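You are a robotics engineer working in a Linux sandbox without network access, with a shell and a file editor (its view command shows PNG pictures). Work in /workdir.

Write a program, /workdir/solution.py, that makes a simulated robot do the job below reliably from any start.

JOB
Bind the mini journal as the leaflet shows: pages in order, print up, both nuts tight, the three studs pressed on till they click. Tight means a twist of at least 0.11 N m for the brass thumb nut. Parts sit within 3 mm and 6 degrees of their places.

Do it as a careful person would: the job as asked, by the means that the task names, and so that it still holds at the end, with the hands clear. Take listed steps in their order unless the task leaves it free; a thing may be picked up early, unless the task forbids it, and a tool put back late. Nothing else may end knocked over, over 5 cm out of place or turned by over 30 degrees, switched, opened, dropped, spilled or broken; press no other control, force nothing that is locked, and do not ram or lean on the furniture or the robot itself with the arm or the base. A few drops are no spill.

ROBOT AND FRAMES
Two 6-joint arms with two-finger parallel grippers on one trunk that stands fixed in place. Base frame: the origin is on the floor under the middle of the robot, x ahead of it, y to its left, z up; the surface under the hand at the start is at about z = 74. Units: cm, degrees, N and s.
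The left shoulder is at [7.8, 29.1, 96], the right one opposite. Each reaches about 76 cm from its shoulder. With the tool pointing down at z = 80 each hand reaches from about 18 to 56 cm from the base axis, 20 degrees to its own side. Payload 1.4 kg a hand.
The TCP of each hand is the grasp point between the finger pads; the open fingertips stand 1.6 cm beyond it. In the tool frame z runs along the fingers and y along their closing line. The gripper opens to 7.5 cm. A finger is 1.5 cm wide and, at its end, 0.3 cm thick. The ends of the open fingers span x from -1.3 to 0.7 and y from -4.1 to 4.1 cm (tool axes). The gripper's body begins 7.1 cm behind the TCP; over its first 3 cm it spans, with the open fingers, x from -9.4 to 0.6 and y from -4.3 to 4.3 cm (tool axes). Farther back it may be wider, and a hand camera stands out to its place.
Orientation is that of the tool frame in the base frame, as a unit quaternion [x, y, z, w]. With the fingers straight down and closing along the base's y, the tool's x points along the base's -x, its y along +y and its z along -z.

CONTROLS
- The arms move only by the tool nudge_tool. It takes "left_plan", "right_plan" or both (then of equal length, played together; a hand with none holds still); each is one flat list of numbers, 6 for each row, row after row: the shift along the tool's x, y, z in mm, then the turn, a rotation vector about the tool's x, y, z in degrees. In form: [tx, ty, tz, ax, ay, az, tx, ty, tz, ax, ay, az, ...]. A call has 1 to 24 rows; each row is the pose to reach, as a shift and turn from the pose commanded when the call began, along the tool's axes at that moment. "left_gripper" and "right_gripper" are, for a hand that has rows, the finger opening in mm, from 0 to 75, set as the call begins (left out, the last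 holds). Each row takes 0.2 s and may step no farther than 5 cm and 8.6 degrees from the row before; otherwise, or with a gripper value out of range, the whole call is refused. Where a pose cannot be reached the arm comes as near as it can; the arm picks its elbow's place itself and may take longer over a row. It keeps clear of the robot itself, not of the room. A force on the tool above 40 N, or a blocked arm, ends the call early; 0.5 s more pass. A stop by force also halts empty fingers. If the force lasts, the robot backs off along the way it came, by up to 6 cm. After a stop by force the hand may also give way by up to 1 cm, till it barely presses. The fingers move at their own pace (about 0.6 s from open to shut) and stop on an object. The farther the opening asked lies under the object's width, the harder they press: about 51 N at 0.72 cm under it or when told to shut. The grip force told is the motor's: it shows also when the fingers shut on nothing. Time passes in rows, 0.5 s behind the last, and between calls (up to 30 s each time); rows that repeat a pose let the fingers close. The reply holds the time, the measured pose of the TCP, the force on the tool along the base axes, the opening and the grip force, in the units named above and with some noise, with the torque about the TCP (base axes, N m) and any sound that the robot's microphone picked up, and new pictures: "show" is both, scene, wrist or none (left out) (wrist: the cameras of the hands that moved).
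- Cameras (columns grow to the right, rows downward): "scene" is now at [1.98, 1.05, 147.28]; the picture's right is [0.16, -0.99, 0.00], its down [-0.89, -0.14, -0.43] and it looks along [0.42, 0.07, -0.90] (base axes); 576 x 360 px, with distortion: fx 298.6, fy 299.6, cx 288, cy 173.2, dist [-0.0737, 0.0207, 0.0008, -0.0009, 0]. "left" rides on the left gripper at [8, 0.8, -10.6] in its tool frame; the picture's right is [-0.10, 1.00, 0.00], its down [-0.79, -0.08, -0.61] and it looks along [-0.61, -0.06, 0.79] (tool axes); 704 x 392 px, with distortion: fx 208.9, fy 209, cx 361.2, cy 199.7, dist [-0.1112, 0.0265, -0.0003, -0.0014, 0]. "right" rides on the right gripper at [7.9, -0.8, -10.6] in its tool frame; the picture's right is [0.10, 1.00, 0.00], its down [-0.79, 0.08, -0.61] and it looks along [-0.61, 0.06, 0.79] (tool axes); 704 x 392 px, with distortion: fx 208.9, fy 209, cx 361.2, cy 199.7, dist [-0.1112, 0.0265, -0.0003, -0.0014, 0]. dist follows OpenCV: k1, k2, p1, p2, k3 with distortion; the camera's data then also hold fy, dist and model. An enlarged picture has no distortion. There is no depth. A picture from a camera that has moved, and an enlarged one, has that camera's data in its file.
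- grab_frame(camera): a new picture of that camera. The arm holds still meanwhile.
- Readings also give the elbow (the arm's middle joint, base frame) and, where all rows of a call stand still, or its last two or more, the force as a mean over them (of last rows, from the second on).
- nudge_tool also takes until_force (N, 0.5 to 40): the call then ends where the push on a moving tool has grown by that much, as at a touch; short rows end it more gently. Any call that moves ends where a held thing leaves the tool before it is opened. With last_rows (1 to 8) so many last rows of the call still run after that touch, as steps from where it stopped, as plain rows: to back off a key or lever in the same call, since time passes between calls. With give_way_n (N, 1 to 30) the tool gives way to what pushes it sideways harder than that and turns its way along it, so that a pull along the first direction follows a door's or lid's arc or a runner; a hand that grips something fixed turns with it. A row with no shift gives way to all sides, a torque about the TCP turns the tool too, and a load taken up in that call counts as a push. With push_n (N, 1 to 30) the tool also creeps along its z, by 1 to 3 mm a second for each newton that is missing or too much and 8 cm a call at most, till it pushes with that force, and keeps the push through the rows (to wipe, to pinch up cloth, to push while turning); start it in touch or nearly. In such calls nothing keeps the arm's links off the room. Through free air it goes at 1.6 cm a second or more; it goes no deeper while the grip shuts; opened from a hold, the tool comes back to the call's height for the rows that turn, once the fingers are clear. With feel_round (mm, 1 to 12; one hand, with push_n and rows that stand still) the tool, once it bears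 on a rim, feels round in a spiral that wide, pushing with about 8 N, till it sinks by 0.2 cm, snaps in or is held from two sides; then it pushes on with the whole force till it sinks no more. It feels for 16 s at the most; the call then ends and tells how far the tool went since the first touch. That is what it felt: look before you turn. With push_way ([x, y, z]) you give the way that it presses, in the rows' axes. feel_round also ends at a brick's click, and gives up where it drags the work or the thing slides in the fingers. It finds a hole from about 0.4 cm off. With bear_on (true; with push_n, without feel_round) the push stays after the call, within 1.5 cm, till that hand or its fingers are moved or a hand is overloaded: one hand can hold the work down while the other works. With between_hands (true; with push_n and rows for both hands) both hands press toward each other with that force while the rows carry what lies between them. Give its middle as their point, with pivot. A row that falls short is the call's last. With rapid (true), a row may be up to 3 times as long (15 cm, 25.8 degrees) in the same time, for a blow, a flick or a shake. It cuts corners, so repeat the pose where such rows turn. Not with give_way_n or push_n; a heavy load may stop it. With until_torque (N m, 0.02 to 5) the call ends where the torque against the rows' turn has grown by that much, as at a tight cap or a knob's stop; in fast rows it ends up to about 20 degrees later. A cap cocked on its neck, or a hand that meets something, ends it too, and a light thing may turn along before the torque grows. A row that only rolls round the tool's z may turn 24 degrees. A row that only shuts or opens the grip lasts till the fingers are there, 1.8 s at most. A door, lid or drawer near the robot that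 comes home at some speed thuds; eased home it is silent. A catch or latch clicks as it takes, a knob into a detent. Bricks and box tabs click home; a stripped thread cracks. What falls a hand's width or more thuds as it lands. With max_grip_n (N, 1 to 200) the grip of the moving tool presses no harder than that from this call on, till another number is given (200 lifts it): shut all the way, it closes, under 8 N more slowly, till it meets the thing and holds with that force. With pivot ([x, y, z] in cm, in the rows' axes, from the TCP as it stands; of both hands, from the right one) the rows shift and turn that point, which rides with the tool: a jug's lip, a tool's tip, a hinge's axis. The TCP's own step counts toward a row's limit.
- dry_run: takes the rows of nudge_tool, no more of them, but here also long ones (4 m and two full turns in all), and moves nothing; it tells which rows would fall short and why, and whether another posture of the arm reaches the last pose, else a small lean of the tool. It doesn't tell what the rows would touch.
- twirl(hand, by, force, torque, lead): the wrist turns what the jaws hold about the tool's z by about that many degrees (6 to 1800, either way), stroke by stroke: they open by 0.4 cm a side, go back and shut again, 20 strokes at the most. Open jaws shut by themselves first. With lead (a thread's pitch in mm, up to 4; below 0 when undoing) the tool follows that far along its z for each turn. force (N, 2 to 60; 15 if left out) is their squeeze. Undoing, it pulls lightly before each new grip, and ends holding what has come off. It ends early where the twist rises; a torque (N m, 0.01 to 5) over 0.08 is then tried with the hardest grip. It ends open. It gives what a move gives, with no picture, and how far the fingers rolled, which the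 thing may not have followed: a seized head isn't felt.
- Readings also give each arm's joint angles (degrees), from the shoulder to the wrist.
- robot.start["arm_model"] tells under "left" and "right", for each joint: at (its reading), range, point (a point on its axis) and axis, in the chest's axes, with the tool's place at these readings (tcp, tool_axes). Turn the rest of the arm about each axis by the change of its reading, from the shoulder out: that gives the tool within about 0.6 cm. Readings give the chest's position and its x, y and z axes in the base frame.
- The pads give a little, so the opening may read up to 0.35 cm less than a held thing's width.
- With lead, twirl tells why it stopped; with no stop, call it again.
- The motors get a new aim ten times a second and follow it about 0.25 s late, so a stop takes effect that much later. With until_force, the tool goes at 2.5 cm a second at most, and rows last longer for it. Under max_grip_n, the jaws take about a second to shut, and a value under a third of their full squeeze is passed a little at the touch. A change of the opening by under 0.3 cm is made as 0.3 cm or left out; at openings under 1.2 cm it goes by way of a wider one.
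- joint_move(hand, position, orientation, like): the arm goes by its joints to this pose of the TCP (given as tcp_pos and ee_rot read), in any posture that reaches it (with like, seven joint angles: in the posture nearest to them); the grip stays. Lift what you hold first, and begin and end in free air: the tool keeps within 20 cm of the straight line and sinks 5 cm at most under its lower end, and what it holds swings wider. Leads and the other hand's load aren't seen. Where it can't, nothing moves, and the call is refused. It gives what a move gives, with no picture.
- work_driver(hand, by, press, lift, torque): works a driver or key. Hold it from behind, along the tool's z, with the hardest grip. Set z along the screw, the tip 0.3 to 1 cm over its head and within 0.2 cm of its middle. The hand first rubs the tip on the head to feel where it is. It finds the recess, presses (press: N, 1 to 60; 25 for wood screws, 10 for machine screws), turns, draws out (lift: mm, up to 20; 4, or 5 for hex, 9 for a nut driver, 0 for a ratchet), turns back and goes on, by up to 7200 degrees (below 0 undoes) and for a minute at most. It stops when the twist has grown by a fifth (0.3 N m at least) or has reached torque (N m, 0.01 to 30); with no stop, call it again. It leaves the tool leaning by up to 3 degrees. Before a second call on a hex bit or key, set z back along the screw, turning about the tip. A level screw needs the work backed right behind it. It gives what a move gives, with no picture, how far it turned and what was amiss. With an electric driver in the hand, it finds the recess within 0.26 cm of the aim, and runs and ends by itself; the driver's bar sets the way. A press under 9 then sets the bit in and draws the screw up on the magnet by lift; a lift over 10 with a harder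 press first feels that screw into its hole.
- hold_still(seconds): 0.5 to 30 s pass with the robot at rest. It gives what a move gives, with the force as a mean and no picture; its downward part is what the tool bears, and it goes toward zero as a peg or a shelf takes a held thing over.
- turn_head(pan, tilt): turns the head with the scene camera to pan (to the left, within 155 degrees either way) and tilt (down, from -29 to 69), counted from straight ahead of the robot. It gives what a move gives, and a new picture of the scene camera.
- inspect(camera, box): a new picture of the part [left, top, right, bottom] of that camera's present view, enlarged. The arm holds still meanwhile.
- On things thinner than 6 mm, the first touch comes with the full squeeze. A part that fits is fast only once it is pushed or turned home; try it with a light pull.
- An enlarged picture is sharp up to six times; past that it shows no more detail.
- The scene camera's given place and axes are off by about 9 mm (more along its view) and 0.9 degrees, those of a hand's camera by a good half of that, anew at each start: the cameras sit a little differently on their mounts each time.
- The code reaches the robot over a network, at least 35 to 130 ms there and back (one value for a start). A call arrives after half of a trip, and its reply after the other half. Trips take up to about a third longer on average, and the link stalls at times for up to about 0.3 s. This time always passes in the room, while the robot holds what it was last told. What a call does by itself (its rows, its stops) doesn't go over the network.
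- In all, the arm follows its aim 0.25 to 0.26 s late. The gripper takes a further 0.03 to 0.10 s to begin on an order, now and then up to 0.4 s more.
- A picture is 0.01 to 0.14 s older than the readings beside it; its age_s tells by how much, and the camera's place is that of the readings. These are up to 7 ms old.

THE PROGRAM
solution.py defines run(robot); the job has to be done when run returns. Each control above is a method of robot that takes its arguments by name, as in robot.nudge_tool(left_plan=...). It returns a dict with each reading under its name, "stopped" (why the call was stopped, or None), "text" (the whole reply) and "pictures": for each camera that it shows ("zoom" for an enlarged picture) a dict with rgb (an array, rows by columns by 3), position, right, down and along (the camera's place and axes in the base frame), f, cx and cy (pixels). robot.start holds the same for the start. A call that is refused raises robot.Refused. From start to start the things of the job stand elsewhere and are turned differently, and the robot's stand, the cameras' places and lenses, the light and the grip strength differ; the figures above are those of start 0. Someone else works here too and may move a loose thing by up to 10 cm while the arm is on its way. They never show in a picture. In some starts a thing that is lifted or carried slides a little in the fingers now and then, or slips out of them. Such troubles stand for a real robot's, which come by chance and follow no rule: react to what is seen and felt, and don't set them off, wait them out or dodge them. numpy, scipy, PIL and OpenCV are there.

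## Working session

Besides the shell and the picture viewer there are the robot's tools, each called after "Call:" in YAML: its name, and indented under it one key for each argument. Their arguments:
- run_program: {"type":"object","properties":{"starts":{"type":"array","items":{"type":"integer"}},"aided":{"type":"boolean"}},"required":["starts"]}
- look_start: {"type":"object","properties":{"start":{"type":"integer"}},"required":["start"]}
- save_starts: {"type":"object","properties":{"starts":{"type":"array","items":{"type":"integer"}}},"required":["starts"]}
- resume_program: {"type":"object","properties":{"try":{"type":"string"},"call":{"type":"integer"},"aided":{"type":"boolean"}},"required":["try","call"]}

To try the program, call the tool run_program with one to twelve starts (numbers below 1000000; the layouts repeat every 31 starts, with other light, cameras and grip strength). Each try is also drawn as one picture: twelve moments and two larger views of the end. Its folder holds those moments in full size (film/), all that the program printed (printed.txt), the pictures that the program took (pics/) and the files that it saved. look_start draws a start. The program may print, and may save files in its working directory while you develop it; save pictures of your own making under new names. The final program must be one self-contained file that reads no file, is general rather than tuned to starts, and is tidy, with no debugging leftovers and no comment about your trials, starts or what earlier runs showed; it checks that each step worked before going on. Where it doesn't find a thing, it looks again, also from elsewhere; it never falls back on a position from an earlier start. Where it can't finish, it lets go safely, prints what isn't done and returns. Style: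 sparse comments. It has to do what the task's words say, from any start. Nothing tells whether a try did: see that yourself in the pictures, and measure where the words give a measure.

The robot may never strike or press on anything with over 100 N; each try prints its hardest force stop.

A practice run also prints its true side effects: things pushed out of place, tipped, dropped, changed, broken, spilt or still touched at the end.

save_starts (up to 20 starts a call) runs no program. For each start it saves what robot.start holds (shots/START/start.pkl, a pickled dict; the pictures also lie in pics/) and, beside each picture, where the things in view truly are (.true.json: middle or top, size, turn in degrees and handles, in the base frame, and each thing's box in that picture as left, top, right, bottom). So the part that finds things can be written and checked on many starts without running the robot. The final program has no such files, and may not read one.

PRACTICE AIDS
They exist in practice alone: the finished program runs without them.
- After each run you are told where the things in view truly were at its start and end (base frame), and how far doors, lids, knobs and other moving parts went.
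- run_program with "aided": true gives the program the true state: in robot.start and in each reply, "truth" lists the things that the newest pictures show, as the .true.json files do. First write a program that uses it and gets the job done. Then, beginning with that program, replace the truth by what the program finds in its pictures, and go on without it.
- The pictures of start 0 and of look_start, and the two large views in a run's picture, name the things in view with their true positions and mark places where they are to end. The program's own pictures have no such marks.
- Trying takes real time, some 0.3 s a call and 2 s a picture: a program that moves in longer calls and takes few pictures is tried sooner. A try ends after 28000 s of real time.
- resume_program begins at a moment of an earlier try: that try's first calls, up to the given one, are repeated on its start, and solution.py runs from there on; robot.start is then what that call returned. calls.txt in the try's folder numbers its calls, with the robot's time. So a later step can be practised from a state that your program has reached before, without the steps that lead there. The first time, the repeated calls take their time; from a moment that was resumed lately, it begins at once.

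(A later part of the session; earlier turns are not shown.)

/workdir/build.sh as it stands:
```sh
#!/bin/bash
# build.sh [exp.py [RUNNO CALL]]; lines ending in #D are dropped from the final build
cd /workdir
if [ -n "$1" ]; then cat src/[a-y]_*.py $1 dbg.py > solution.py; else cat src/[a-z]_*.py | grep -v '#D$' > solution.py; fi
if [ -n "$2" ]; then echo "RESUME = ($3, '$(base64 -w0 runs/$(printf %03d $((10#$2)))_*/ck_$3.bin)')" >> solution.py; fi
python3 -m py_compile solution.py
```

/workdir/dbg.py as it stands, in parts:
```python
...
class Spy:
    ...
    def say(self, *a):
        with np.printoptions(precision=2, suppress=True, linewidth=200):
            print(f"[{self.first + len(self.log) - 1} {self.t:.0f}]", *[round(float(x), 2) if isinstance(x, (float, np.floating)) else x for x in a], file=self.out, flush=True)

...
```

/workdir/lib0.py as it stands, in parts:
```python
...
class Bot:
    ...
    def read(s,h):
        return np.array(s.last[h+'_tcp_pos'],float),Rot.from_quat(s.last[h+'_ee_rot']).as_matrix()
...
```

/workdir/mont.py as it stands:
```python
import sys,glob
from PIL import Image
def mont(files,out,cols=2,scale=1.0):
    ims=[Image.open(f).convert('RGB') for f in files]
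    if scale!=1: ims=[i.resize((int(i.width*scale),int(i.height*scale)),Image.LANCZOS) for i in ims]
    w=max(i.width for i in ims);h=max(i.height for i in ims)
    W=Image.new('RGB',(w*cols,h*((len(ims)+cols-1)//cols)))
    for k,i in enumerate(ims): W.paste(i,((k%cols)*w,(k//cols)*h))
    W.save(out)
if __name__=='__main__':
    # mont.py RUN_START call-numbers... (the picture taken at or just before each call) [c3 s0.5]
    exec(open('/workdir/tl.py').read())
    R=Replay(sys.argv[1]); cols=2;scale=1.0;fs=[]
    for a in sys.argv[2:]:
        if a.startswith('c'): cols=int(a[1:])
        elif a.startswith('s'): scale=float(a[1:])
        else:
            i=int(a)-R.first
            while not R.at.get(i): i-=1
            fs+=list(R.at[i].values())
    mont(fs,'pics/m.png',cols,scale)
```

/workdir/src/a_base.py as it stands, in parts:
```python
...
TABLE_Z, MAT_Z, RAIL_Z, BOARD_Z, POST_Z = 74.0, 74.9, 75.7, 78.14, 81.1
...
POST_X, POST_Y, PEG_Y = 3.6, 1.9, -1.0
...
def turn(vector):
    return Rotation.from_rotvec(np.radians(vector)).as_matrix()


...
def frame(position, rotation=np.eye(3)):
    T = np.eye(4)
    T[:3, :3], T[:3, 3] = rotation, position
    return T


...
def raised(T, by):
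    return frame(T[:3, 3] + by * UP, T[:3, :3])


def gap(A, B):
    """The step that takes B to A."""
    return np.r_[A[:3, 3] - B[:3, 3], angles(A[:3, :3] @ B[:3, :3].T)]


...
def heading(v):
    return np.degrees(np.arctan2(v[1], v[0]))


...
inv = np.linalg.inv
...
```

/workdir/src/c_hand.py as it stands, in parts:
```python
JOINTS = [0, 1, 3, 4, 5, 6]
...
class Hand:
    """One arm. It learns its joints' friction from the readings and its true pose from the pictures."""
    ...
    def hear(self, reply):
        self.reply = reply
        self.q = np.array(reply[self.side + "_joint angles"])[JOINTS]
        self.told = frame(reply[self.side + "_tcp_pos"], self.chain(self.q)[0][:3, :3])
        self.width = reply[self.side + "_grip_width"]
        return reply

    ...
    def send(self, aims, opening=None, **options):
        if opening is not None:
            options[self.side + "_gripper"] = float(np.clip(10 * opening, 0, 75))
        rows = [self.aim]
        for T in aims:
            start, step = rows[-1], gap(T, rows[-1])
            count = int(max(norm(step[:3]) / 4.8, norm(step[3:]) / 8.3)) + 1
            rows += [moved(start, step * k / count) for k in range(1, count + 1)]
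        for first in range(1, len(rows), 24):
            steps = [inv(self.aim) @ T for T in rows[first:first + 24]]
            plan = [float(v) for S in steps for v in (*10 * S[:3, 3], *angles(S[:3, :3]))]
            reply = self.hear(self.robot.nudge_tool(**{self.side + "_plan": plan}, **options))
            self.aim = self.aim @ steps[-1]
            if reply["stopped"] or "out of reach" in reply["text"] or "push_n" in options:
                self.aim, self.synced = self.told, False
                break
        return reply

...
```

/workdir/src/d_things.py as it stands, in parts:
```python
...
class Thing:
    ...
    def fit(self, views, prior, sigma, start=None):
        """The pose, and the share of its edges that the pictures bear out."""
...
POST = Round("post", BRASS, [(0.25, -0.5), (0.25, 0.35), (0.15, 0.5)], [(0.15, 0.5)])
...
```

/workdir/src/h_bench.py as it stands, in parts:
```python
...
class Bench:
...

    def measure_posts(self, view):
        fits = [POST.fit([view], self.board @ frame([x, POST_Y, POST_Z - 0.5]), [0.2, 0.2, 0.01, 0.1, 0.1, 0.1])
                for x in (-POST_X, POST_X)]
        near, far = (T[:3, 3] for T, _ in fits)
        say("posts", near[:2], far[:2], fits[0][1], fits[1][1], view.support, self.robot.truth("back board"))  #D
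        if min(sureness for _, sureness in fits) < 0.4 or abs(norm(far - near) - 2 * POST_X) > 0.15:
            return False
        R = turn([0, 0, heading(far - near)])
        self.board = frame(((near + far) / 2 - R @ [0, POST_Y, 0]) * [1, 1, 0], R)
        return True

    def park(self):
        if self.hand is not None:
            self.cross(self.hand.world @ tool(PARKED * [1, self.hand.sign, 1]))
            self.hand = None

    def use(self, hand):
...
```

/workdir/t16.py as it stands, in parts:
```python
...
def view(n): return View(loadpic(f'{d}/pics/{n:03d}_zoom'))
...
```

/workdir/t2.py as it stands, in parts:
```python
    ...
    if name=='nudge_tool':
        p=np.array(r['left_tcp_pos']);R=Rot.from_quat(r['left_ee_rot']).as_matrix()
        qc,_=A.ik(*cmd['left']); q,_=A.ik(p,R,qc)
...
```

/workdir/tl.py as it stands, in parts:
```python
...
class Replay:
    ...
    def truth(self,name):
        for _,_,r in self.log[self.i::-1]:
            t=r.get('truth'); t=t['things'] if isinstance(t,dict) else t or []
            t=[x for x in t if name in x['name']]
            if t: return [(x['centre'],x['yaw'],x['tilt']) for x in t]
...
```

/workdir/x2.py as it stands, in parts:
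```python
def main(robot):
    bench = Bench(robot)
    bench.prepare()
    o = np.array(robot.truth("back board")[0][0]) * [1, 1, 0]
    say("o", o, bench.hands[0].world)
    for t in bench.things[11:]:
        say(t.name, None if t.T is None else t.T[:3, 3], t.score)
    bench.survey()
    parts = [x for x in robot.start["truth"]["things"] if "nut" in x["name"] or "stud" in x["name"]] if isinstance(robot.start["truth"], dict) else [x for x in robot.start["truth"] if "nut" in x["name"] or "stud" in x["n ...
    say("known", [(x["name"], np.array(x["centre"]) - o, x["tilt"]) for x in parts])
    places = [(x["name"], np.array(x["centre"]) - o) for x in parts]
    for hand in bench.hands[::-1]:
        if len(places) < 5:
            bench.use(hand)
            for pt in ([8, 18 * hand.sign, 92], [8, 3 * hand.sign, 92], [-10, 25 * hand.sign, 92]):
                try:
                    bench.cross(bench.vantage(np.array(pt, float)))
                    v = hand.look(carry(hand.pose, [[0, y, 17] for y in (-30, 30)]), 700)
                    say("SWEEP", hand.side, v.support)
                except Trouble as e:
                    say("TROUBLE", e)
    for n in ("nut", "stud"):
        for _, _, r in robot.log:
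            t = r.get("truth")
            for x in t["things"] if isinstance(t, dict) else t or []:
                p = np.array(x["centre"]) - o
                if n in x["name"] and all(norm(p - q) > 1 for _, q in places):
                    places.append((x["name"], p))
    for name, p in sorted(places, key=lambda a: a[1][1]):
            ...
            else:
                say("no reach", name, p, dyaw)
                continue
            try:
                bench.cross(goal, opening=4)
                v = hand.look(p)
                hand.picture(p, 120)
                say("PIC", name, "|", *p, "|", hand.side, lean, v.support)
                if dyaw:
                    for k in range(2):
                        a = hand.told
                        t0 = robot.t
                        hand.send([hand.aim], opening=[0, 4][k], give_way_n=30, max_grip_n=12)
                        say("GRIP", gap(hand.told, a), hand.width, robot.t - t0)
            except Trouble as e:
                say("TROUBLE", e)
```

Call:
run_program:
  starts: [0,1,10,17,23,25,27,8,30,6,14,12]
  aided: true

```text
start 0: the program ran to its end; ended at 53 s after 29 calls; force stops 0; side effects: none; picture: runs/036_start0/film.png
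truly, at the start (base frame, cm): red page middle [30.0, 31.5, 75.8], turned -90.0 degrees; yellow page middle [45.0, -5.4, 75.8], turned -90.0 degrees; blue page middle [45.0, 40.5, 75.8], turned -90.0 degrees; brown page middle [30.0, -14.4, 75.8], turned -90.0 degrees; pink page middle [45.0, 22.5, 75.8], turned -90.0 degrees; green page middle [30.0, 40.6, 75.8], turned -90.0 degrees; orange page middle [30.0, -5.5, 75.8], turned -90.0 degrees; purple page middle [45.0, 31.6, 75.8], turned -90.0 degrees; teal page middle [30.0, 22.5, 75.8], turned -90.0 degrees; rose-printed cover middle [45.0, -14.5, 76.0], turned -90.0 degrees; dark spine strip middle [45.0, -23.0, 75.8], turned -90.0 degrees; red cover stud middle [21.6, 4.7, 74.9], turned -86.0 degrees; green cover stud middle [25.3, 0.6, 75.3], turned 70.0 degrees; blue cover stud middle [23.5, -31.2, 74.4], turned 1.0 degrees; brass thumb nut middle [28.9, -0.1, 75.6], turned 48.0 degrees; brass thumb nut middle [53.5, 13.9, 74.8], turned 90.0 degrees
truly, at the end (base frame, cm): red page middle [30.0, 31.5, 75.8], turned -90.0 degrees; yellow page middle [45.0, -5.4, 75.8], turned -90.0 degrees; blue page middle [45.0, 40.5, 75.8], turned -90.0 degrees; brown page middle [30.0, -14.4, 75.8], turned -90.0 degrees; pink page middle [45.0, 22.5, 75.8], turned -90.0 degrees; green page middle [30.0, 40.6, 75.8], turned -90.0 degrees; orange page middle [30.0, -5.5, 75.8], turned -90.0 degrees; purple page middle [45.0, 31.6, 75.8], turned -90.0 degrees; teal page middle [30.0, 22.5, 75.8], turned -90.0 degrees; rose-printed cover middle [45.0, -14.5, 76.0], turned -90.0 degrees; dark spine strip middle [45.0, -23.0, 75.8], turned -90.0 degrees; red cover stud middle [21.6, 4.7, 74.9], turned -86.0 degrees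; green cover stud middle [25.3, 0.6, 75.3], turned 70.0 degrees; blue cover stud middle [23.5, -31.2, 74.4], turned 1.0 degrees; brass thumb nut middle [28.9, -0.1, 75.6], turned 48.0 degrees; brass thumb nut middle [53.5, 13.9, 74.8], turned 90.0 degrees
EXC TypeError: 'NoneType' object is not subscriptable

start 1: the program ran to its end; ended at 173 s after 97 calls; force stops 0; side effects: none; picture: runs/036_start1/film.png
truly, at the start (base frame, cm): red page middle [35.0, 31.5, 75.8], turned -90.0 degrees; yellow page middle [50.0, -5.4, 75.8], turned -90.0 degrees; blue page middle [50.0, 40.5, 75.8], turned -90.0 degrees; brown page middle [35.0, -14.5, 75.8], turned -90.0 degrees; pink page middle [50.0, 22.5, 75.8], turned -90.0 degrees; green page middle [35.0, 40.6, 75.8], turned -90.0 degrees; orange page middle [35.0, -5.5, 75.8], turned -90.0 degrees; purple page middle [50.0, 31.6, 75.8], turned -90.0 degrees; teal page middle [35.0, 22.5, 75.8], turned -90.0 degrees; rose-printed cover middle [50.0, -14.5, 76.0], turned -90.0 degrees; dark spine strip middle [50.0, -23.0, 75.8], turned -90.0 degrees; red cover stud middle [31.5, 1.6, 75.3], turned -139.0 degrees; blue cover stud middle [26.6, -17.6, 74.4], turned 2.0 degrees; brass thumb nut middle [48.4, 0.4, 75.6], turned 74.0 degrees; brass thumb nut middle [56.7, 7.8, 75.6], turned 33.0 degrees; journal back board middle [42.5, 8.5, 79.5], turned -90.0 degrees
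truly, at the end (base frame, cm): red page middle [35.0, 31.5, 75.8], turned -90.0 degrees; yellow page middle [50.0, -5.4, 75.8], turned -90.0 degrees; blue page middle [50.0, 40.5, 75.8], turned -90.0 degrees; brown page middle [35.0, -14.5, 75.8], turned -90.0 degrees; pink page middle [50.0, 22.5, 75.8], turned -90.0 degrees; green page middle [35.0, 40.6, 75.8], turned -90.0 degrees; orange page middle [35.0, -5.5, 75.8], turned -90.0 degrees; purple page middle [50.0, 31.6, 75.8], turned -90.0 degrees; teal page middle [35.0, 22.5, 75.8], turned -90.0 degrees; rose-printed cover middle [50.0, -14.5, 76.0], turned -90.0 degrees; dark spine strip middle [50.0, -23.0, 75.8], turned -90.0 degrees; red cover stud middle [31.5, 1.6, 75.3], turned -139.0 degrees; green cover stud middle [58.0, 2.3, 74.8], turned -87.0 degrees; blue cover stud middle [26.6, -17.6, 74.4], turned 2.0 degrees; brass thumb nut middle [48.4, 0.4, 75.6], turned 74.0 degrees; brass thumb nut middle [56.7, 7.8, 75.6], turned 33.0 degrees

start 10: the program ran to its end; ended at 56 s after 33 calls; force stops 0; side effects: none; picture: runs/036_start10/film.png
truly, at the start (base frame, cm): red page middle [35.0, 31.5, 75.8], turned -90.0 degrees; yellow page middle [50.0, -5.4, 75.8], turned -90.0 degrees; blue page middle [50.0, 40.5, 75.8], turned -90.0 degrees; brown page middle [35.0, -14.5, 75.8], turned -90.0 degrees; pink page middle [50.0, 22.5, 75.8], turned -90.0 degrees; green page middle [35.0, 40.6, 75.8], turned -90.0 degrees; orange page middle [35.0, -5.5, 75.8], turned -90.0 degrees; purple page middle [50.0, 31.6, 75.8], turned -90.0 degrees; teal page middle [35.0, 22.5, 75.8], turned -90.0 degrees; rose-printed cover middle [50.0, -14.5, 76.0], turned -90.0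 degrees; dark spine strip middle [50.0, -23.0, 75.8], turned -90.0 degrees; red cover stud middle [58.4, 5.3, 74.9], turned -92.0 degrees; green cover stud middle [26.0, 2.3, 74.4], turned -130.0 degrees; blue cover stud middle [42.1, -30.6, 74.4], turned 159.0 degrees; brass thumb nut middle [60.5, -6.9, 74.7], turned 125.0 degrees; brass thumb nut middle [34.0, -0.4, 75.6], turned -5.0 degrees
truly, at the end (base frame, cm): red page middle [35.0, 31.5, 75.8], turned -90.0 degrees; yellow page middle [50.0, -5.4, 75.8], turned -90.0 degrees; blue page middle [50.0, 40.5, 75.8], turned -90.0 degrees; brown page middle [35.0, -14.5, 75.8], turned -90.0 degrees; pink page middle [50.0, 22.5, 75.8], turned -90.0 degrees; green page middle [35.0, 40.6, 75.8], turned -90.0 degrees; orange page middle [35.0, -5.5, 75.8], turned -90.0 degrees; purple page middle [50.0, 31.6, 75.8], turned -90.0 degrees; teal page middle [35.0, 22.5, 75.8], turned -90.0 degrees; rose-printed cover middle [50.0, -14.5, 76.0], turned -90.0 degrees; dark spine strip middle [50.0, -23.0, 75.8], turned -90.0 degrees; red cover stud middle [58.4, 5.3, 74.9], turned -92.0 degrees; green cover stud middle [26.0, 2.3, 74.4], turned -130.0 degrees; blue cover stud middle [42.1, -30.6, 74.4], turned 159.0 degrees; brass thumb nut middle [60.5, -6.9, 74.7], turned 125.0 degrees; brass thumb nut middle [34.0, -0.4, 75.6], turned -5.0 degrees
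EXC TypeError: 'NoneType' object is not subscriptable

start 17: the program ran to its end; ended at 181 s after 105 calls; force stops 0; side effects: none; picture: runs/036_start17/film.png
truly, at the start (base frame, cm): red page middle [35.0, 31.5, 75.8], turned -90.0 degrees; yellow page middle [50.0, -5.4, 75.8], turned -90.0 degrees; blue page middle [50.0, 40.5, 75.8], turned -90.0 degrees; brown page middle [35.0, -14.5, 75.8], turned -90.0 degrees; pink page middle [50.0, 22.5, 75.8], turned -90.0 degrees; green page middle [35.0, 40.6, 75.8], turned -90.0 degrees; orange page middle [35.0, -5.5, 75.8], turned -90.0 degrees; purple page middle [50.0, 31.6, 75.8], turned -90.0 degrees; teal page middle [35.0, 22.5, 75.8], turned -90.0 degrees; rose-printed cover middle [50.0, -14.5, 76.0], turned -90.0 degrees; dark spine strip middle [50.0, -23.0, 75.8], turned -90.0 degrees; red cover stud middle [30.1, 14.9, 75.3], turned 119.0 degrees; green cover stud middle [32.9, 3.7, 75.3], turned -95.0 degrees; brass thumb nut middle [58.7, 1.0, 74.8], turned -92.0 degrees; brass thumb nut middle [54.7, 7.5, 75.6], turned -84.0 degrees; journal back board middle [42.5, 8.5, 79.5], turned -90.0 degrees
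truly, at the end (base frame, cm): red page middle [35.0, 31.5, 75.8], turned -90.0 degrees; yellow page middle [50.0, -5.4, 75.8], turned -90.0 degrees; blue page middle [50.0, 40.5, 75.8], turned -90.0 degrees; brown page middle [35.0, -14.5, 75.8], turned -90.0 degrees; pink page middle [50.0, 22.5, 75.8], turned -90.0 degrees; green page middle [35.0, 40.6, 75.8], turned -90.0 degrees; orange page middle [35.0, -5.5, 75.8], turned -90.0 degrees; purple page middle [50.0, 31.6, 75.8], turned -90.0 degrees; teal page middle [35.0, 22.5, 75.8], turned -90.0 degrees; rose-printed cover middle [50.0, -14.5, 76.0], turned -90.0 degrees; dark spine strip middle [50.0, -23.0, 75.8], turned -90.0 degrees; red cover stud middle [30.1, 14.9, 75.3], turned 119.0 degrees; green cover stud middle [32.9, 3.7, 75.3], turned -95.0 degrees; brass thumb nut middle [58.7, 1.0, 74.8], turned -92.0 degrees; brass thumb nut middle [54.7, 7.5, 75.6], turned -84.0 degrees; journal back board middle [42.5, 8.5, 79.5], turned -90.0 degrees

start 23: the program ran to its end; ended at 41 s after 22 calls; force stops 0; side effects: none; picture: runs/036_start23/film.png
truly, at the start (base frame, cm): red page middle [40.0, 21.5, 75.8], turned -90.0 degrees; yellow page middle [55.0, -15.4, 75.8], turned -90.0 degrees; blue page middle [55.0, 30.5, 75.8], turned -90.0 degrees; brown page middle [40.0, -24.5, 75.8], turned -90.0 degrees; pink page middle [55.0, 12.5, 75.8], turned -90.0 degrees; green page middle [40.0, 30.6, 75.8], turned -90.0 degrees; orange page middle [40.0, -15.5, 75.8], turned -90.0 degrees; purple page middle [55.0, 21.6, 75.8], turned -90.0 degrees; teal page middle [40.0, 12.5, 75.8], turned -90.0 degrees; rose-printed cover middle [55.0, -24.5, 76.0], turned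 -90.0 degrees; dark spine strip middle [55.0, -33.0, 75.8], turned -90.0 degrees; red cover stud middle [58.7, -8.7, 75.3], turned -69.0 degrees; green cover stud middle [51.9, -9.0, 75.3], turned 155.0 degrees; blue cover stud middle [32.0, -37.9, 74.7], turned -75.0 degrees; brass thumb nut middle [37.7, 1.4, 75.6], turned 153.0 degrees; brass thumb nut middle [41.9, -9.0, 75.6], turned 95.0 degrees
truly, at the end (base frame, cm): red page middle [40.0, 21.5, 75.8], turned -90.0 degrees; yellow page middle [55.0, -15.4, 75.8], turned -90.0 degrees; blue page middle [55.0, 30.5, 75.8], turned -90.0 degrees; brown page middle [40.0, -24.5, 75.8], turned -90.0 degrees; pink page middle [55.0, 12.5, 75.8], turned -90.0 degrees; green page middle [40.0, 30.6, 75.8], turned -90.0 degrees; orange page middle [40.0, -15.5, 75.8], turned -90.0 degrees; purple page middle [55.0, 21.6, 75.8], turned -90.0 degrees; teal page middle [40.0, 12.5, 75.8], turned -90.0 degrees; rose-printed cover middle [55.0, -24.5, 76.0], turned -90.0 degrees; dark spine strip middle [55.0, -33.0, 75.8], turned -90.0 degrees; red cover stud middle [58.7, -8.7, 75.3], turned -69.0 degrees; green cover stud middle [51.9, -9.0, 75.3], turned 155.0 degrees; blue cover stud middle [32.0, -37.9, 74.7], turned -75.0 degrees; brass thumb nut middle [37.7, 1.4, 75.6], turned 153.0 degrees; brass thumb nut middle [41.9, -9.0, 75.6], turned 95.0 degrees
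EXC TypeError: 'NoneType' object is not subscriptable

start 25: the program ran to its end; ended at 40 s after 22 calls; force stops 0; side effects: none; picture: runs/036_start25/film.png
truly, at the start (base frame, cm): red page middle [45.0, 31.5, 75.8], turned -90.0 degrees; yellow page middle [60.0, -5.4, 75.8], turned -90.0 degrees; blue page middle [60.0, 40.5, 75.8], turned -90.0 degrees; brown page middle [45.0, -14.4, 75.8], turned -90.0 degrees; pink page middle [60.0, 22.5, 75.8], turned -90.0 degrees; green page middle [45.0, 40.6, 75.8], turned -90.0 degrees; orange page middle [45.0, -5.5, 75.8], turned -90.0 degrees; purple page middle [60.0, 31.6, 75.8], turned -90.0 degrees; teal page middle [45.0, 22.5, 75.8], turned -90.0 degrees; rose-printed cover middle [60.0, -14.5, 76.0], turned -90.0 degrees; dark spine strip middle [60.0, -23.0, 75.8], turned -90.0 degrees; red cover stud middle [36.3, -7.8, 74.4], turned -99.0 degrees; green cover stud middle [48.1, 1.0, 75.3], turned -68.0 degrees; blue cover stud middle [51.7, -26.7, 75.3], turned 72.0 degrees; brass thumb nut middle [69.3, 0.3, 74.7], turned 64.0 degrees; brass thumb nut middle [35.9, -0.9, 74.8], turned -85.0 degrees
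truly, at the end (base frame, cm): red page middle [45.0, 31.5, 75.8], turned -90.0 degrees; yellow page middle [60.0, -5.4, 75.8], turned -90.0 degrees; blue page middle [60.0, 40.5, 75.8], turned -90.0 degrees; brown page middle [45.0, -14.4, 75.8], turned -90.0 degrees; pink page middle [60.0, 22.5, 75.8], turned -90.0 degrees; green page middle [45.0, 40.6, 75.8], turned -90.0 degrees; orange page middle [45.0, -5.5, 75.8], turned -90.0 degrees; purple page middle [60.0, 31.6, 75.8], turned -90.0 degrees; teal page middle [45.0, 22.5, 75.8], turned -90.0 degrees; rose-printed cover middle [60.0, -14.5, 76.0], turned -90.0 degrees; dark spine strip middle [60.0, -23.0, 75.8], turned -90.0 degrees; red cover stud middle [36.3, -7.8, 74.4], turned -99.0 degrees; green cover stud middle [48.1, 1.0, 75.3], turned -68.0 degrees; blue cover stud middle [51.7, -26.7, 75.3], turned 72.0 degrees; brass thumb nut middle [69.3, 0.3, 74.7], turned 64.0 degrees; brass thumb nut middle [35.9, -0.9, 74.8], turned -85.0 degrees
EXC TypeError: 'NoneType' object is not subscriptable

start 27: the program ran to its end; ended at 129 s after 78 calls; force stops 0; side effects: none; picture: runs/036_start27/film.png
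truly, at the start (base frame, cm): red page middle [30.0, 26.5, 75.8], turned -90.0 degrees; yellow page middle [45.0, -10.4, 75.8], turned -90.0 degrees; blue page middle [45.0, 35.5, 75.8], turned -90.0 degrees; brown page middle [30.0, -19.5, 75.8], turned -90.0 degrees; pink page middle [45.0, 17.5, 75.8], turned -90.0 degrees; green page middle [30.0, 35.6, 75.8], turned -90.0 degrees; orange page middle [30.0, -10.5, 75.8], turned -90.0 degrees; purple page middle [45.0, 26.6, 75.8], turned -90.0 degrees; teal page middle [30.0, 17.5, 75.8], turned -90.0 degrees; rose-printed cover middle [45.0, -19.5, 76.0], turned -90.0 degrees; dark spine strip middle [45.0, -28.0, 75.8], turned -90.0 degrees; red cover stud middle [33.8, -4.8, 75.3], turned 86.0 degrees; green cover stud middle [21.3, -15.1, 74.4], turned -42.0 degrees; blue cover stud middle [21.4, -29.2, 74.4], turned -66.0 degrees; brass thumb nut middle [54.5, -16.7, 74.7], turned 175.0 degrees; brass thumb nut middle [53.5, -6.0, 74.8], turned 99.0 degrees
truly, at the end (base frame, cm): red page middle [30.0, 26.5, 75.8], turned -90.0 degrees; yellow page middle [45.0, -10.4, 75.8], turned -90.0 degrees; blue page middle [45.0, 35.5, 75.8], turned -90.0 degrees; brown page middle [30.0, -19.5, 75.8], turned -90.0 degrees; pink page middle [45.0, 17.5, 75.8], turned -90.0 degrees; green page middle [30.0, 35.6, 75.8], turned -90.0 degrees; orange page middle [30.0, -10.5, 75.8], turned -90.0 degrees; purple page middle [45.0, 26.6, 75.8], turned -90.0 degrees; teal page middle [30.0, 17.5, 75.8], turned -90.0 degrees; rose-printed cover middle [45.0, -19.5, 76.0], turned -90.0 degrees; dark spine strip middle [45.0, -28.0, 75.8], turned -90.0 degrees; red cover stud middle [33.8, -4.8, 75.3], turned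 86.0 degrees; green cover stud middle [21.3, -15.1, 74.4], turned -42.0 degrees; blue cover stud middle [21.4, -29.2, 74.4], turned -66.0 degrees; brass thumb nut middle [54.5, -16.7, 74.7], turned 175.0 degrees; brass thumb nut middle [53.5, -6.0, 74.8], turned 99.0 degrees

start 8: the program ran to its end; ended at 171 s after 92 calls; force stops 0; side effects: none; picture: runs/036_start8/film.png
truly, at the start (base frame, cm): red page middle [45.0, 31.5, 75.8], turned -90.0 degrees; yellow page middle [60.0, -5.4, 75.8], turned -90.0 degrees; blue page middle [60.0, 40.5, 75.8], turned -90.0 degrees; brown page middle [45.0, -14.4, 75.8], turned -90.0 degrees; pink page middle [60.0, 22.5, 75.8], turned -90.0 degrees; green page middle [45.0, 40.6, 75.8], turned -90.0 degrees; orange page middle [45.0, -5.5, 75.8], turned -90.0 degrees; purple page middle [60.0, 31.6, 75.8], turned -90.0 degrees; teal page middle [45.0, 22.5, 75.8], turned -90.0 degrees; rose-printed cover middle [60.0, -14.5, 76.0], turned -90.0 degrees; dark spine strip middle [60.0, -23.0, 75.8], turned -90.0 degrees; red cover stud middle [52.8, 0.4, 75.3], turned 122.0 degrees; green cover stud middle [36.0, 9.1, 74.4], turned 99.0 degrees; blue cover stud middle [43.4, -28.3, 75.3], turned -153.0 degrees; brass thumb nut middle [41.0, 1.9, 75.6], turned -167.0 degrees; journal back board middle [52.5, 8.5, 79.5], turned -90.0 degrees
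truly, at the end (base frame, cm): red page middle [45.0, 31.5, 75.8], turned -90.0 degrees; yellow page middle [60.0, -5.4, 75.8], turned -90.0 degrees; blue page middle [60.0, 40.5, 75.8], turned -90.0 degrees; brown page middle [45.0, -14.4, 75.8], turned -90.0 degrees; pink page middle [60.0, 22.5, 75.8], turned -90.0 degrees; green page middle [45.0, 40.6, 75.8], turned -90.0 degrees; orange page middle [45.0, -5.5, 75.8], turned -90.0 degrees; purple page middle [60.0, 31.6, 75.8], turned -90.0 degrees; teal page middle [45.0, 22.5, 75.8], turned -90.0 degrees; rose-printed cover middle [60.0, -14.5, 76.0], turned -90.0 degrees; dark spine strip middle [60.0, -23.0, 75.8], turned -90.0 degrees; red cover stud middle [47.0, 0.3, 75.3], turned 131.0 degrees; green cover stud middle [36.0, 9.1, 74.4], turned 99.0 degrees; blue cover stud middle [43.4, -28.3, 75.3], turned -153.0 degrees; brass thumb nut middle [41.0, 1.9, 75.6], turned -167.0 degrees; journal back board middle [52.5, 8.5, 79.5], turned -90.0 degrees

start 30: the program ran to its end; ended at 38 s after 21 calls; force stops 0; side effects: none; picture: runs/036_start30/film.png
truly, at the start (base frame, cm): red page middle [40.0, 16.5, 75.8], turned -90.0 degrees; yellow page middle [55.0, -20.4, 75.8], turned -90.0 degrees; blue page middle [55.0, 25.5, 75.8], turned -90.0 degrees; brown page middle [40.0, -29.4, 75.8], turned -90.0 degrees; pink page middle [55.0, 7.5, 75.8], turned -90.0 degrees; green page middle [40.0, 25.6, 75.8], turned -90.0 degrees; orange page middle [40.0, -20.5, 75.8], turned -90.0 degrees; purple page middle [55.0, 16.6, 75.8], turned -90.0 degrees; teal page middle [40.0, 7.5, 75.8], turned -90.0 degrees; rose-printed cover middle [55.0, -29.5, 76.0], turned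 -90.0 degrees; dark spine strip middle [55.0, -38.0, 75.8], turned -90.0 degrees; red cover stud middle [61.9, -5.9, 75.3], turned 23.0 degrees; green cover stud middle [35.9, -11.4, 75.3], turned -170.0 degrees; blue cover stud middle [35.6, -46.2, 74.4], turned -37.0 degrees; brass thumb nut middle [63.5, -16.8, 74.7], turned -177.0 degrees; brass thumb nut middle [41.7, -14.0, 75.6], turned 69.0 degrees
truly, at the end (base frame, cm): red page middle [40.0, 16.5, 75.8], turned -90.0 degrees; yellow page middle [55.0, -20.4, 75.8], turned -90.0 degrees; blue page middle [55.0, 25.5, 75.8], turned -90.0 degrees; brown page middle [40.0, -29.4, 75.8], turned -90.0 degrees; pink page middle [55.0, 7.5, 75.8], turned -90.0 degrees; green page middle [40.0, 25.6, 75.8], turned -90.0 degrees; orange page middle [40.0, -20.5, 75.8], turned -90.0 degrees; purple page middle [55.0, 16.6, 75.8], turned -90.0 degrees; teal page middle [40.0, 7.5, 75.8], turned -90.0 degrees; rose-printed cover middle [55.0, -29.5, 76.0], turned -90.0 degrees; dark spine strip middle [55.0, -38.0, 75.8], turned -90.0 degrees; red cover stud middle [61.9, -5.9, 75.3], turned 23.0 degrees; green cover stud middle [35.9, -11.4, 75.3], turned -170.0 degrees; blue cover stud middle [35.6, -46.2, 74.4], turned -37.0 degrees; brass thumb nut middle [63.5, -16.8, 74.7], turned -177.0 degrees; brass thumb nut middle [41.7, -14.0, 75.6], turned 69.0 degrees
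EXC TypeError: 'NoneType' object is not subscriptable

start 6: the program ran to its end; ended at 173 s after 97 calls; force stops 0; side effects: none; picture: runs/036_start6/film.png
truly, at the start (base frame, cm): red page middle [40.0, 21.5, 75.8], turned -90.0 degrees; yellow page middle [55.0, -15.4, 75.8], turned -90.0 degrees; blue page middle [55.0, 30.5, 75.8], turned -90.0 degrees; brown page middle [40.0, -24.4, 75.8], turned -90.0 degrees; pink page middle [55.0, 12.5, 75.8], turned -90.0 degrees; green page middle [40.0, 30.6, 75.8], turned -90.0 degrees; orange page middle [40.0, -15.5, 75.8], turned -90.0 degrees; purple page middle [55.0, 21.6, 75.8], turned -90.0 degrees; teal page middle [40.0, 12.5, 75.8], turned -90.0 degrees; rose-printed cover middle [55.0, -24.5, 76.0], turned -90.0 degrees; dark spine strip middle [55.0, -33.0, 75.8], turned -90.0 degrees; red cover stud middle [64.5, -15.7, 74.4], turned -8.0 degrees; green cover stud middle [38.5, -8.7, 75.3], turned -94.0 degrees; brass thumb nut middle [34.4, 5.4, 75.6], turned -166.0 degrees; brass thumb nut middle [52.5, -10.1, 75.6], turned 120.0 degrees; journal back board middle [47.5, -1.5, 79.5], turned -90.0 degrees
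truly, at the end (base frame, cm): red page middle [40.0, 21.5, 75.8], turned -90.0 degrees; yellow page middle [55.0, -15.4, 75.8], turned -90.0 degrees; blue page middle [55.0, 30.5, 75.8], turned -90.0 degrees; brown page middle [40.0, -24.4, 75.8], turned -90.0 degrees; pink page middle [55.0, 12.5, 75.8], turned -90.0 degrees; green page middle [40.0, 30.6, 75.8], turned -90.0 degrees; orange page middle [40.0, -15.5, 75.8], turned -90.0 degrees; purple page middle [55.0, 21.6, 75.8], turned -90.0 degrees; teal page middle [40.0, 12.5, 75.8], turned -90.0 degrees; rose-printed cover middle [55.0, -24.5, 76.0], turned -90.0 degrees; dark spine strip middle [55.0, -33.0, 75.8], turned -90.0 degrees; red cover stud middle [64.5, -15.7, 74.4], turned -8.0 degrees; green cover stud middle [38.5, -8.7, 75.3], turned -94.0 degrees; blue cover stud middle [57.8, -38.9, 75.3], turned -32.0 degrees; brass thumb nut middle [34.4, 5.4, 75.6], turned -166.0 degrees; brass thumb nut middle [52.5, -10.1, 75.6], turned 120.0 degrees

start 14: the program ran to its end; ended at 176 s after 99 calls; force stops 0; side effects: none; picture: runs/036_start14/film.png
truly, at the start (base frame, cm): red page middle [35.0, 36.5, 75.8], turned -90.0 degrees; yellow page middle [50.0, -0.4, 75.8], turned -90.0 degrees; blue page middle [50.0, 45.5, 75.8], turned -90.0 degrees; brown page middle [35.0, -9.4, 75.8], turned -90.0 degrees; pink page middle [50.0, 27.5, 75.8], turned -90.0 degrees; green page middle [35.0, 45.6, 75.8], turned -90.0 degrees; orange page middle [35.0, -0.5, 75.8], turned -90.0 degrees; purple page middle [50.0, 36.6, 75.8], turned -90.0 degrees; teal page middle [35.0, 27.5, 75.8], turned -90.0 degrees; rose-printed cover middle [50.0, -9.5, 76.0],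 turned -90.0 degrees; dark spine strip middle [50.0, -18.0, 75.8], turned -90.0 degrees; red cover stud middle [26.3, 10.7, 74.4], turned 22.0 degrees; green cover stud middle [58.8, 2.3, 74.4], turned 98.0 degrees; brass thumb nut middle [59.8, 9.4, 74.7], turned -38.0 degrees; brass thumb nut middle [30.3, 21.0, 75.6], turned -40.0 degrees; journal back board middle [42.5, 13.5, 79.5], turned -90.0 degrees
truly, at the end (base frame, cm): red page middle [35.0, 36.5, 75.8], turned -90.0 degrees; yellow page middle [50.0, -0.4, 75.8], turned -90.0 degrees; blue page middle [50.0, 45.5, 75.8], turned -90.0 degrees; brown page middle [35.0, -9.4, 75.8], turned -90.0 degrees; pink page middle [50.0, 27.5, 75.8], turned -90.0 degrees; green page middle [35.0, 45.6, 75.8], turned -90.0 degrees; orange page middle [35.0, -0.5, 75.8], turned -90.0 degrees; purple page middle [50.0, 36.6, 75.8], turned -90.0 degrees; teal page middle [35.0, 27.5, 75.8], turned -90.0 degrees; rose-printed cover middle [50.0, -9.5, 76.0], turned -90.0 degrees; dark spine strip middle [50.0, -18.0, 75.8], turned -90.0 degrees; red cover stud middle [26.3, 10.7, 74.4], turned 22.0 degrees; green cover stud middle [58.8, 2.3, 74.4], turned 98.0 degrees; blue cover stud middle [59.0, -16.5, 74.4], turned 23.0 degrees; brass thumb nut middle [59.8, 9.4, 74.7], turned -38.0 degrees; brass thumb nut middle [30.3, 21.0, 75.6], turned -40.0 degrees

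start 12: the program ran to its end; ended at 48 s after 30 calls; force stops 0; side effects: none; picture: runs/036_start12/film.png
truly, at the start (base frame, cm): red page middle [40.0, 16.5, 75.8], turned -90.0 degrees; yellow page middle [55.0, -20.4, 75.8], turned -90.0 degrees; blue page middle [55.0, 25.5, 75.8], turned -90.0 degrees; brown page middle [40.0, -29.4, 75.8], turned -90.0 degrees; pink page middle [55.0, 7.5, 75.8], turned -90.0 degrees; green page middle [40.0, 25.6, 75.8], turned -90.0 degrees; orange page middle [40.0, -20.5, 75.8], turned -90.0 degrees; purple page middle [55.0, 16.6, 75.8], turned -90.0 degrees; teal page middle [40.0, 7.5, 75.8], turned -90.0 degrees; rose-printed cover middle [55.0, -29.5, 76.0], turned -90.0 degrees; dark spine strip middle [55.0, -38.0, 75.8], turned -90.0 degrees; red cover stud middle [48.4, -14.0, 75.3], turned -167.0 degrees; green cover stud middle [31.2, -20.3, 74.4], turned -126.0 degrees; blue cover stud middle [45.2, -37.3, 75.3], turned -105.0 degrees; brass thumb nut middle [33.7, -14.4, 75.6], turned 60.0 degrees; journal back board middle [47.5, -6.5, 79.5], turned -90.0 degrees
truly, at the end (base frame, cm): red page middle [40.0, 16.5, 75.8], turned -90.0 degrees; yellow page middle [55.0, -20.4, 75.8], turned -90.0 degrees; blue page middle [55.0, 25.5, 75.8], turned -90.0 degrees; brown page middle [40.0, -29.4, 75.8], turned -90.0 degrees; pink page middle [55.0, 7.5, 75.8], turned -90.0 degrees; green page middle [40.0, 25.6, 75.8], turned -90.0 degrees; orange page middle [40.0, -20.5, 75.8], turned -90.0 degrees; purple page middle [55.0, 16.6, 75.8], turned -90.0 degrees; teal page middle [40.0, 7.5, 75.8], turned -90.0 degrees; rose-printed cover middle [55.0, -29.5, 76.0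], turned -90.0 degrees; dark spine strip middle [55.0, -38.0, 75.8], turned -90.0 degrees; red cover stud middle [48.4, -14.0, 75.3], turned -167.0 degrees; green cover stud middle [31.2, -20.3, 74.4], turned -126.0 degrees; blue cover stud middle [45.2, -37.3, 75.3], turned -105.0 degrees; brass thumb nut middle [64.0, -6.3, 74.7], turned -16.0 degrees; brass thumb nut middle [33.7, -14.4, 75.6], turned 60.0 degrees
EXC <run_path>.Trouble: the left hand can't find its place over the mat
```

```bash
cd /workdir && grep -v "^ \|^$" runs/036_start12/dbg.txt | cut -c1-200 | head -20; grep -h GRIP runs/036_start{1,8,6}/dbg.txt | cut -c1-100 | head -16; grep -h "no reach\|TROUBLE\|SWEEP" runs/036_*/dbg.txt | cut -c1-100; python3 mont.py 36_12 11 12 14 16 17 19 c3 s0.6
```

```text
[15 29] posts [-3.6   1.93] [3.32 1.93] 0.83 0.73 66 [([47.5, -6.5, 79.5], -90.0, 0)]
[20 35] posts [-3.6   1.93] [3.35 1.95] 0.83 0.8 64 [([47.5, -6.5, 79.5], -90.0, 0)]
[25 42] posts [-3.6   1.93] [3.32 1.94] 0.83 0.73 62 [([47.5, -6.5, 79.5], -90.0, 0)]
[30 48] posts [-3.6   1.93] [3.33 1.93] 0.82 0.78 59 [([47.5, -6.5, 79.5], -90.0, 0)]
[30 48] Traceback (most recent call last):
<run_path>.Trouble: the left hand can't find its place over the mat
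[49 98] GRIP [ 0.   -0.03 -0.02 -0.06  0.03  0.01] 0.0 3.0
[50 99] GRIP [0.01 0.01 0.   0.   0.   0.  ] 4.0 1.1
[59 118] GRIP [-0.02  0.    0.3  -0.11 -0.02  0.01] 0.0 3.2
[60 119] GRIP [ 0.18 -0.14  0.5  -0.33 -0.5  -0.  ] 4.0 1.2
[70 134] GRIP [-0.02 -0.05 -0.03 -0.06  0.05  0.02] 0.0 3.2
[71 136] GRIP [-0.05  0.05  0.02  0.21  0.07 -0.09] 4.0 1.0
[82 153] GRIP [0.03 0.05 0.02 0.06 0.03 0.1 ] 0.0 3.2
[83 154] GRIP [ 0.   -0.01  0.    0.05  0.09  0.  ] 4.0 1.2
[93 168] GRIP [-0.06  0.05 -0.19  0.18  0.3   0.02] 0.0 3.1
[94 169] GRIP [ 0.03 -0.04  0.    0.05 -0.13 -0.07] 4.0 1.0
[47 96] GRIP [-0.06  0.05 -0.03 -0.03 -0.08 -0.01] 0.0 3.5
[48 98] GRIP [-0.02  0.03  0.   -0.01  0.2   0.  ] 4.01 1.1
[66 130] GRIP [ 0.16 -0.1   0.52 -0.25 -0.32  0.  ] 0.0 3.4
[67 131] GRIP [ 0.    0.01  0.01 -0.   -0.   -0.  ] 4.01 1.1
[77 148] GRIP [-0.02 -0.06  0.03  0.02 -0.01  0.02] 0.0 3.6
[78 150] GRIP [0.   0.   0.01 0.   0.   0.  ] 4.01 1.1
[30 62] SWEEP right 48
[32 65] SWEEP right 55
[34 68] SWEEP right 97
[37 77] SWEEP left 66
[39 80] SWEEP left 51
[41 84] SWEEP left 75
[50 99] no reach blue cover stud [-15.9 -26.1  74.4] 0
[31 65] SWEEP right 68
[33 68] SWEEP right 63
[35 72] SWEEP right 98
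[38 81] SWEEP left 69
[40 84] SWEEP left 73
[42 88] SWEEP left 70
[35 66] SWEEP right 53
[37 69] SWEEP right 55
[39 72] SWEEP right 96
[42 82] SWEEP left 89
[44 85] SWEEP left 79
[46 89] SWEEP left 75
[36 67] no reach blue cover stud [-16.1 -32.7  74.4] 0
[56 95] no reach green cover stud [-16.2 -18.6  74.4] 0
[29 61] SWEEP right 46
[31 64] SWEEP right 54
[33 67] SWEEP right 104
[36 75] SWEEP left 40
[38 78] SWEEP left 56
[40 81] SWEEP left 72
[28 60] SWEEP right 48
[30 62] SWEEP right 70
[32 66] SWEEP right 103
[35 76] SWEEP left 51
[37 79] SWEEP left 55
[39 82] SWEEP left 72
[54 108] no reach brass thumb nut [ 16.3 -12.6  74.7] -35
```

View /workdir/pics/m.png

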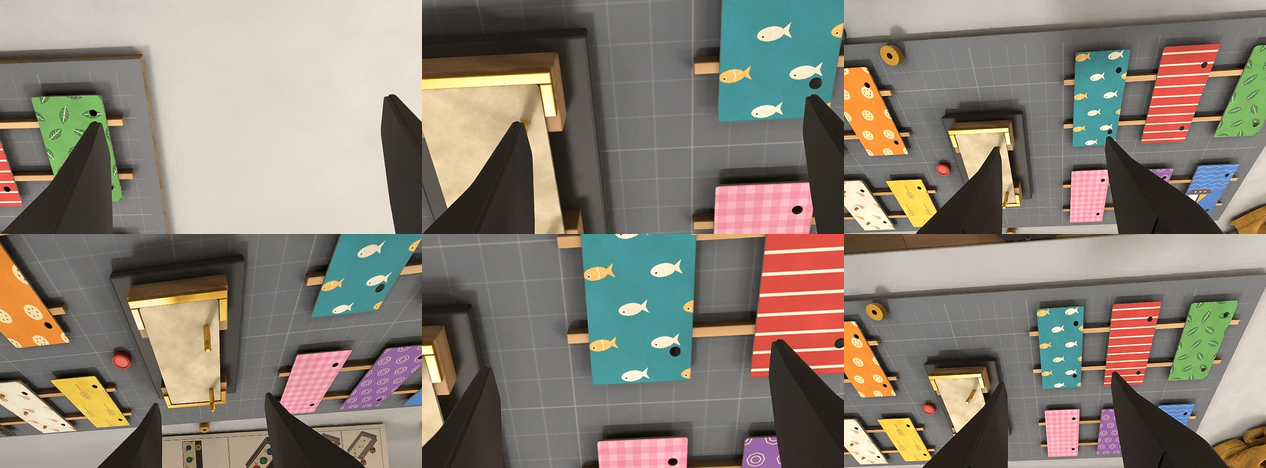

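```bash
cd /workdir && cat > t25.py <<'E'
exec(open('tl.py').read())
for run in ('36_1','36_8','36_6','36_17','36_14','36_27'):
  R=Replay(run); H={s:Hand(R,s) for s in ('left','right')}; last=R.log[0][2]; prevq=None
  for i,(n,k,r) in enumerate(R.log):
    if n=='nudge_tool' and 'refused' not in r:
        s='left' if 'left_plan' in k else 'right'
        q=np.array(r[s+'_joint angles'])[JOINTS]; dq=q-np.array(last[s+'_joint angles'])[JOINTS]
        if len(k[s+'_plan'])==6 and 'max_grip_n' in k and np.abs(dq).max()>0.25: print(run,i,s,q,dq,'prev',prevdq,r['time_s'],r['text'][:80].replace('\n',' '))
        prevdq=dq
    if 'left_tcp_pos' in r: last=r
E
python3 t25.py | cut -c1-260
```

```text
36_1 59 left [33.9 75.8 22.  75.4 94.4 31.9] [ 0.  -0.3  0.   0.3 -0.1  0. ] prev [ -0.7   7.9 -11.8   6.7   5.8  33.8] 117.6 time_s: 117.6 left_tcp_pos: [48.42, 0.23, 80.63] left_ee_rot: [0.016, 0.997, 0.0
36_1 60 left [33.9 76.  20.4 76.2 94.4 31.9] [ 0.   0.2 -1.6  0.8  0.   0. ] prev [ 0.  -0.3  0.   0.3 -0.1  0. ] 118.8 time_s: 118.8 left_tcp_pos: [48.6, 0.09, 81.13] left_ee_rot: [0.015, 0.997, -0.0
36_1 93 left [ 24.6  69.   37.4  58.  100.7  32.8] [ 0.   0.   0.5 -0.3  0.   0. ] prev [ 1.3  4.6 -4.6  3.9 11.6 34.9] 167.9 time_s: 167.9 left_tcp_pos: [56.15, 7.84, 80.08] left_ee_rot: [-0.084, 0.983, 0.
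36_8 66 left [ 34.   70.2  34.   59.5 102.1  31.7] [ 0.   0.1 -1.5  1.   0.   0. ] prev [ 1.   6.1 -5.1  3.9 11.7 34.8] 130.2 time_s: 130.2 left_tcp_pos: [52.47, 0.13, 80.5] left_ee_rot: [0.005, 0.985, 0.01
36_8 77 left [37.5 52.6 68.  55.4 93.2 29.9] [ 0.1  0.   0.1 -0.3  0.1  0. ] prev [-1.8  0.2  3.9 -3.6  2.7 33.2] 148.5 time_s: 148.5 left_tcp_pos: [40.93, 1.55, 80.41] left_ee_rot: [0.066, 0.997, 0.0
36_6 70 right [22.7 63.5 46.3 61.9 95.9 33.3] [ 0.1  0.  -0.4  0.3  0.1  0. ] prev [-0.8  0.7  2.5 -1.6  5.7 33.7] 128.0 time_s: 128.0 left_tcp_pos: [25.62, 39.96, 100.09] left_ee_rot: [0.016, 1.0, 0.0
36_6 93 left [40.1 34.8 99.1 39.4 93.2 32.1] [ 0.   0.   0.  -0.3 -0.1  0. ] prev [-2.1  1.4  2.4 -3.2  3.1 32.5] 167.9 time_s: 167.9 left_tcp_pos: [34.15, 4.48, 80.58] left_ee_rot: [0.068, 0.996, -0.
36_17 67 left [ 32.4  71.8  34.8  45.7 107.2  35.6] [ 0.  -0.2  0.2 -0.1 -0.1 -0.3] prev [ 3.   1.9  3.7 -3.8 17.9 34.9] 126.7 time_s: 126.7 left_tcp_pos: [58.22, -0.23, 80.07] left_ee_rot: [-0.063, 0.959, -
36_17 90 left [25.5 63.2 46.1 54.9 97.9 35.7] [ 0.   0.1 -0.4  0.1  0.   0. ] prev [ 0.   2.2 -1.2  1.8  8.6 34.8] 161.9 time_s: 161.9 left_tcp_pos: [54.51, 6.63, 81.25] left_ee_rot: [-0.098, 0.983, -0
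36_17 101 left [ 30.8  17.8 126.9  27.7  91.9  33.6] [ 0.1  0.   0.  -0.1  0.  -0.4] prev [-2.7  2.1  2.5 -3.6  2.8 32. ] 177.1 time_s: 177.1 left_tcp_pos: [29.62, 13.75, 80.21] left_ee_rot: [-0.025, 0.997, -
36_14 50 right [ 15.2  69.1  39.   57.6 101.   33.5] [ 0.   0.1 -1.   0.9  0.   0. ] prev [ 1.2  4.5 -3.7  3.  11.9 34.7] 102.7 time_s: 102.7 left_tcp_pos: [25.0, 41.74, 100.01] left_ee_rot: [0.002, 1.0, -0.0
36_14 62 left [ 30.3  67.9  42.7  42.1 104.7  32.5] [ 0.   0.1  0.3 -0.3 -0.1 -0.1] prev [ 3.  -1.6  8.4 -6.9 17.9 34.5] 126.0 time_s: 126.0 left_tcp_pos: [58.13, 1.78, 79.82] left_ee_rot: [-0.049, 0.963, -0
36_14 63 left [ 30.3  67.9  43.1  42.  104.7  32.5] [ 0.   0.   0.4 -0.1  0.   0. ] prev [ 0.   0.1  0.3 -0.3 -0.1 -0.1] 127.1 time_s: 127.1 left_tcp_pos: [58.04, 1.86, 79.64] left_ee_rot: [-0.048, 0.963, -0
36_14 73 left [ 22.6  66.3  44.7  46.3 101.6  32.5] [ 0.   0.1  0.5 -0.6 -0.1  0. ] prev [ 2.2  5.2 -6.8  5.8 14.6 34.5] 141.4 time_s: 141.4 left_tcp_pos: [59.11, 9.05, 79.68] left_ee_rot: [-0.104, 0.97, -0.
36_14 74 left [ 22.6  66.3  43.9  46.8 101.7  32.5] [ 0.   0.  -0.8  0.5  0.1  0. ] prev [ 0.   0.1  0.5 -0.6 -0.1  0. ] 142.6 time_s: 142.6 left_tcp_pos: [59.27, 9.0, 80.11] left_ee_rot: [-0.105, 0.969, -0.
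36_14 84 left [ 41.1  19.9 127.2  26.8  89.5  29.2] [-0.1  0.  -0.1 -0.3 -0.1  0. ] prev [-2.7  2.8  2.5 -4.1  2.6 32. ] 157.7 time_s: 157.7 left_tcp_pos: [25.66, 9.83, 79.23] left_ee_rot: [0.104, 0.993, -0.
36_27 63 right [ 29.   63.5  48.   53.5 101.9  36.2] [-0.1  0.   0.   0.3  0.   0.1] prev [ 0.1  3.1 -1.6  1.   8.1 34.2] 106.7 time_s: 106.7 left_tcp_pos: [23.61, 39.77, 99.97] left_ee_rot: [-0.008, 1.0, 0.0
36_27 74 right [42.7 35.7 98.9 38.7 96.1 35. ] [-0.2  0.   0.   0.  -0.2 -0.3] prev [-1.7  1.5  2.7 -3.1  3.2 32.9] 122.9 time_s: 122.9 left_tcp_pos: [23.61, 39.77, 99.96] left_ee_rot: [-0.008, 1.0, 0.0
```

```bash
cd /workdir && python3 - <<'E'
p='src/h_bench.py'; s=open(p).read()
a=s.index('    def measure_posts'); b=s.index('    def park')
s=s[:a]+'''    def measure_posts(self, view):
        """Follows the back board's play in the jig. Tells whether the posts show where they should."""
        places = [self.board @ frame([x, POST_Y, POST_Z - 0.5]) for x in (-POST_X, POST_X)]
        fits = [POST.fit([view], T, [0.2, 0.2, 0.01, 0.1, 0.1, 0.1]) for T in places]
        shifts = np.array([gap(T, place)[:3] for (T, _), place in zip(fits, places)])
        say("posts", fits[0][0][:2, 3], fits[1][0][:2, 3], fits[0][1], fits[1][1], view.support)  #D
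        if np.ptp(shifts[:, 0]) > 0.12:
            shifts[:, 0] = min(shifts[:, 0], key=abs)
        if min(sureness for _, sureness in fits) < 0.5 or np.abs(shifts).max() > 0.3:
            return False
        near, far = shifts + [T[:3, 3] for T in places]
        R = turn([0, 0, heading(far - near)])
        self.board = frame(((near + far) / 2 - R @ [0, POST_Y, 0]) * [1, 1, 0], R)
        return True

'''+s[b:]
open(p,'w').write(s)
s=open('x2.py').read()
s=s.replace('o = np.array(robot.truth("back board")[0][0]) * [1, 1, 0]','o = np.round((inv(bench.hands[0].world)[:3, 3] - [2.5, 3.5, 0]) / 5) * 5 + [2.5, 3.5, 0]')
a=s.index('                if dyaw:'); b=s.index('            except Trouble as e:\n                say("TROUBLE", e)',a)
s=s[:a]+'''                if dyaw and hand.q[2] < 55:
                    for mode in "abcabcabcabc":
                        q, t0 = hand.q, robot.t
                        opening = 4 if hand.width < 3.5 else 3
                        if mode == "a":
                            hand.send([hand.aim], opening=opening)
                        elif mode == "b":
                            hand.send([hand.aim], opening=opening, give_way_n=30)
                        else:
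                            hand.send([raised(hand.aim, 0.004 * (k % 2)) for k in (1, 2, 3, 4)], opening=opening, give_way_n=30)
                        say("GRIP", mode, hand.q[2], hand.q - q, hand.width, robot.t - t0)
'''+s[b:]
open('x2.py','w').write(s)
E
./build.sh x2.py
```

```text
(no output)
```

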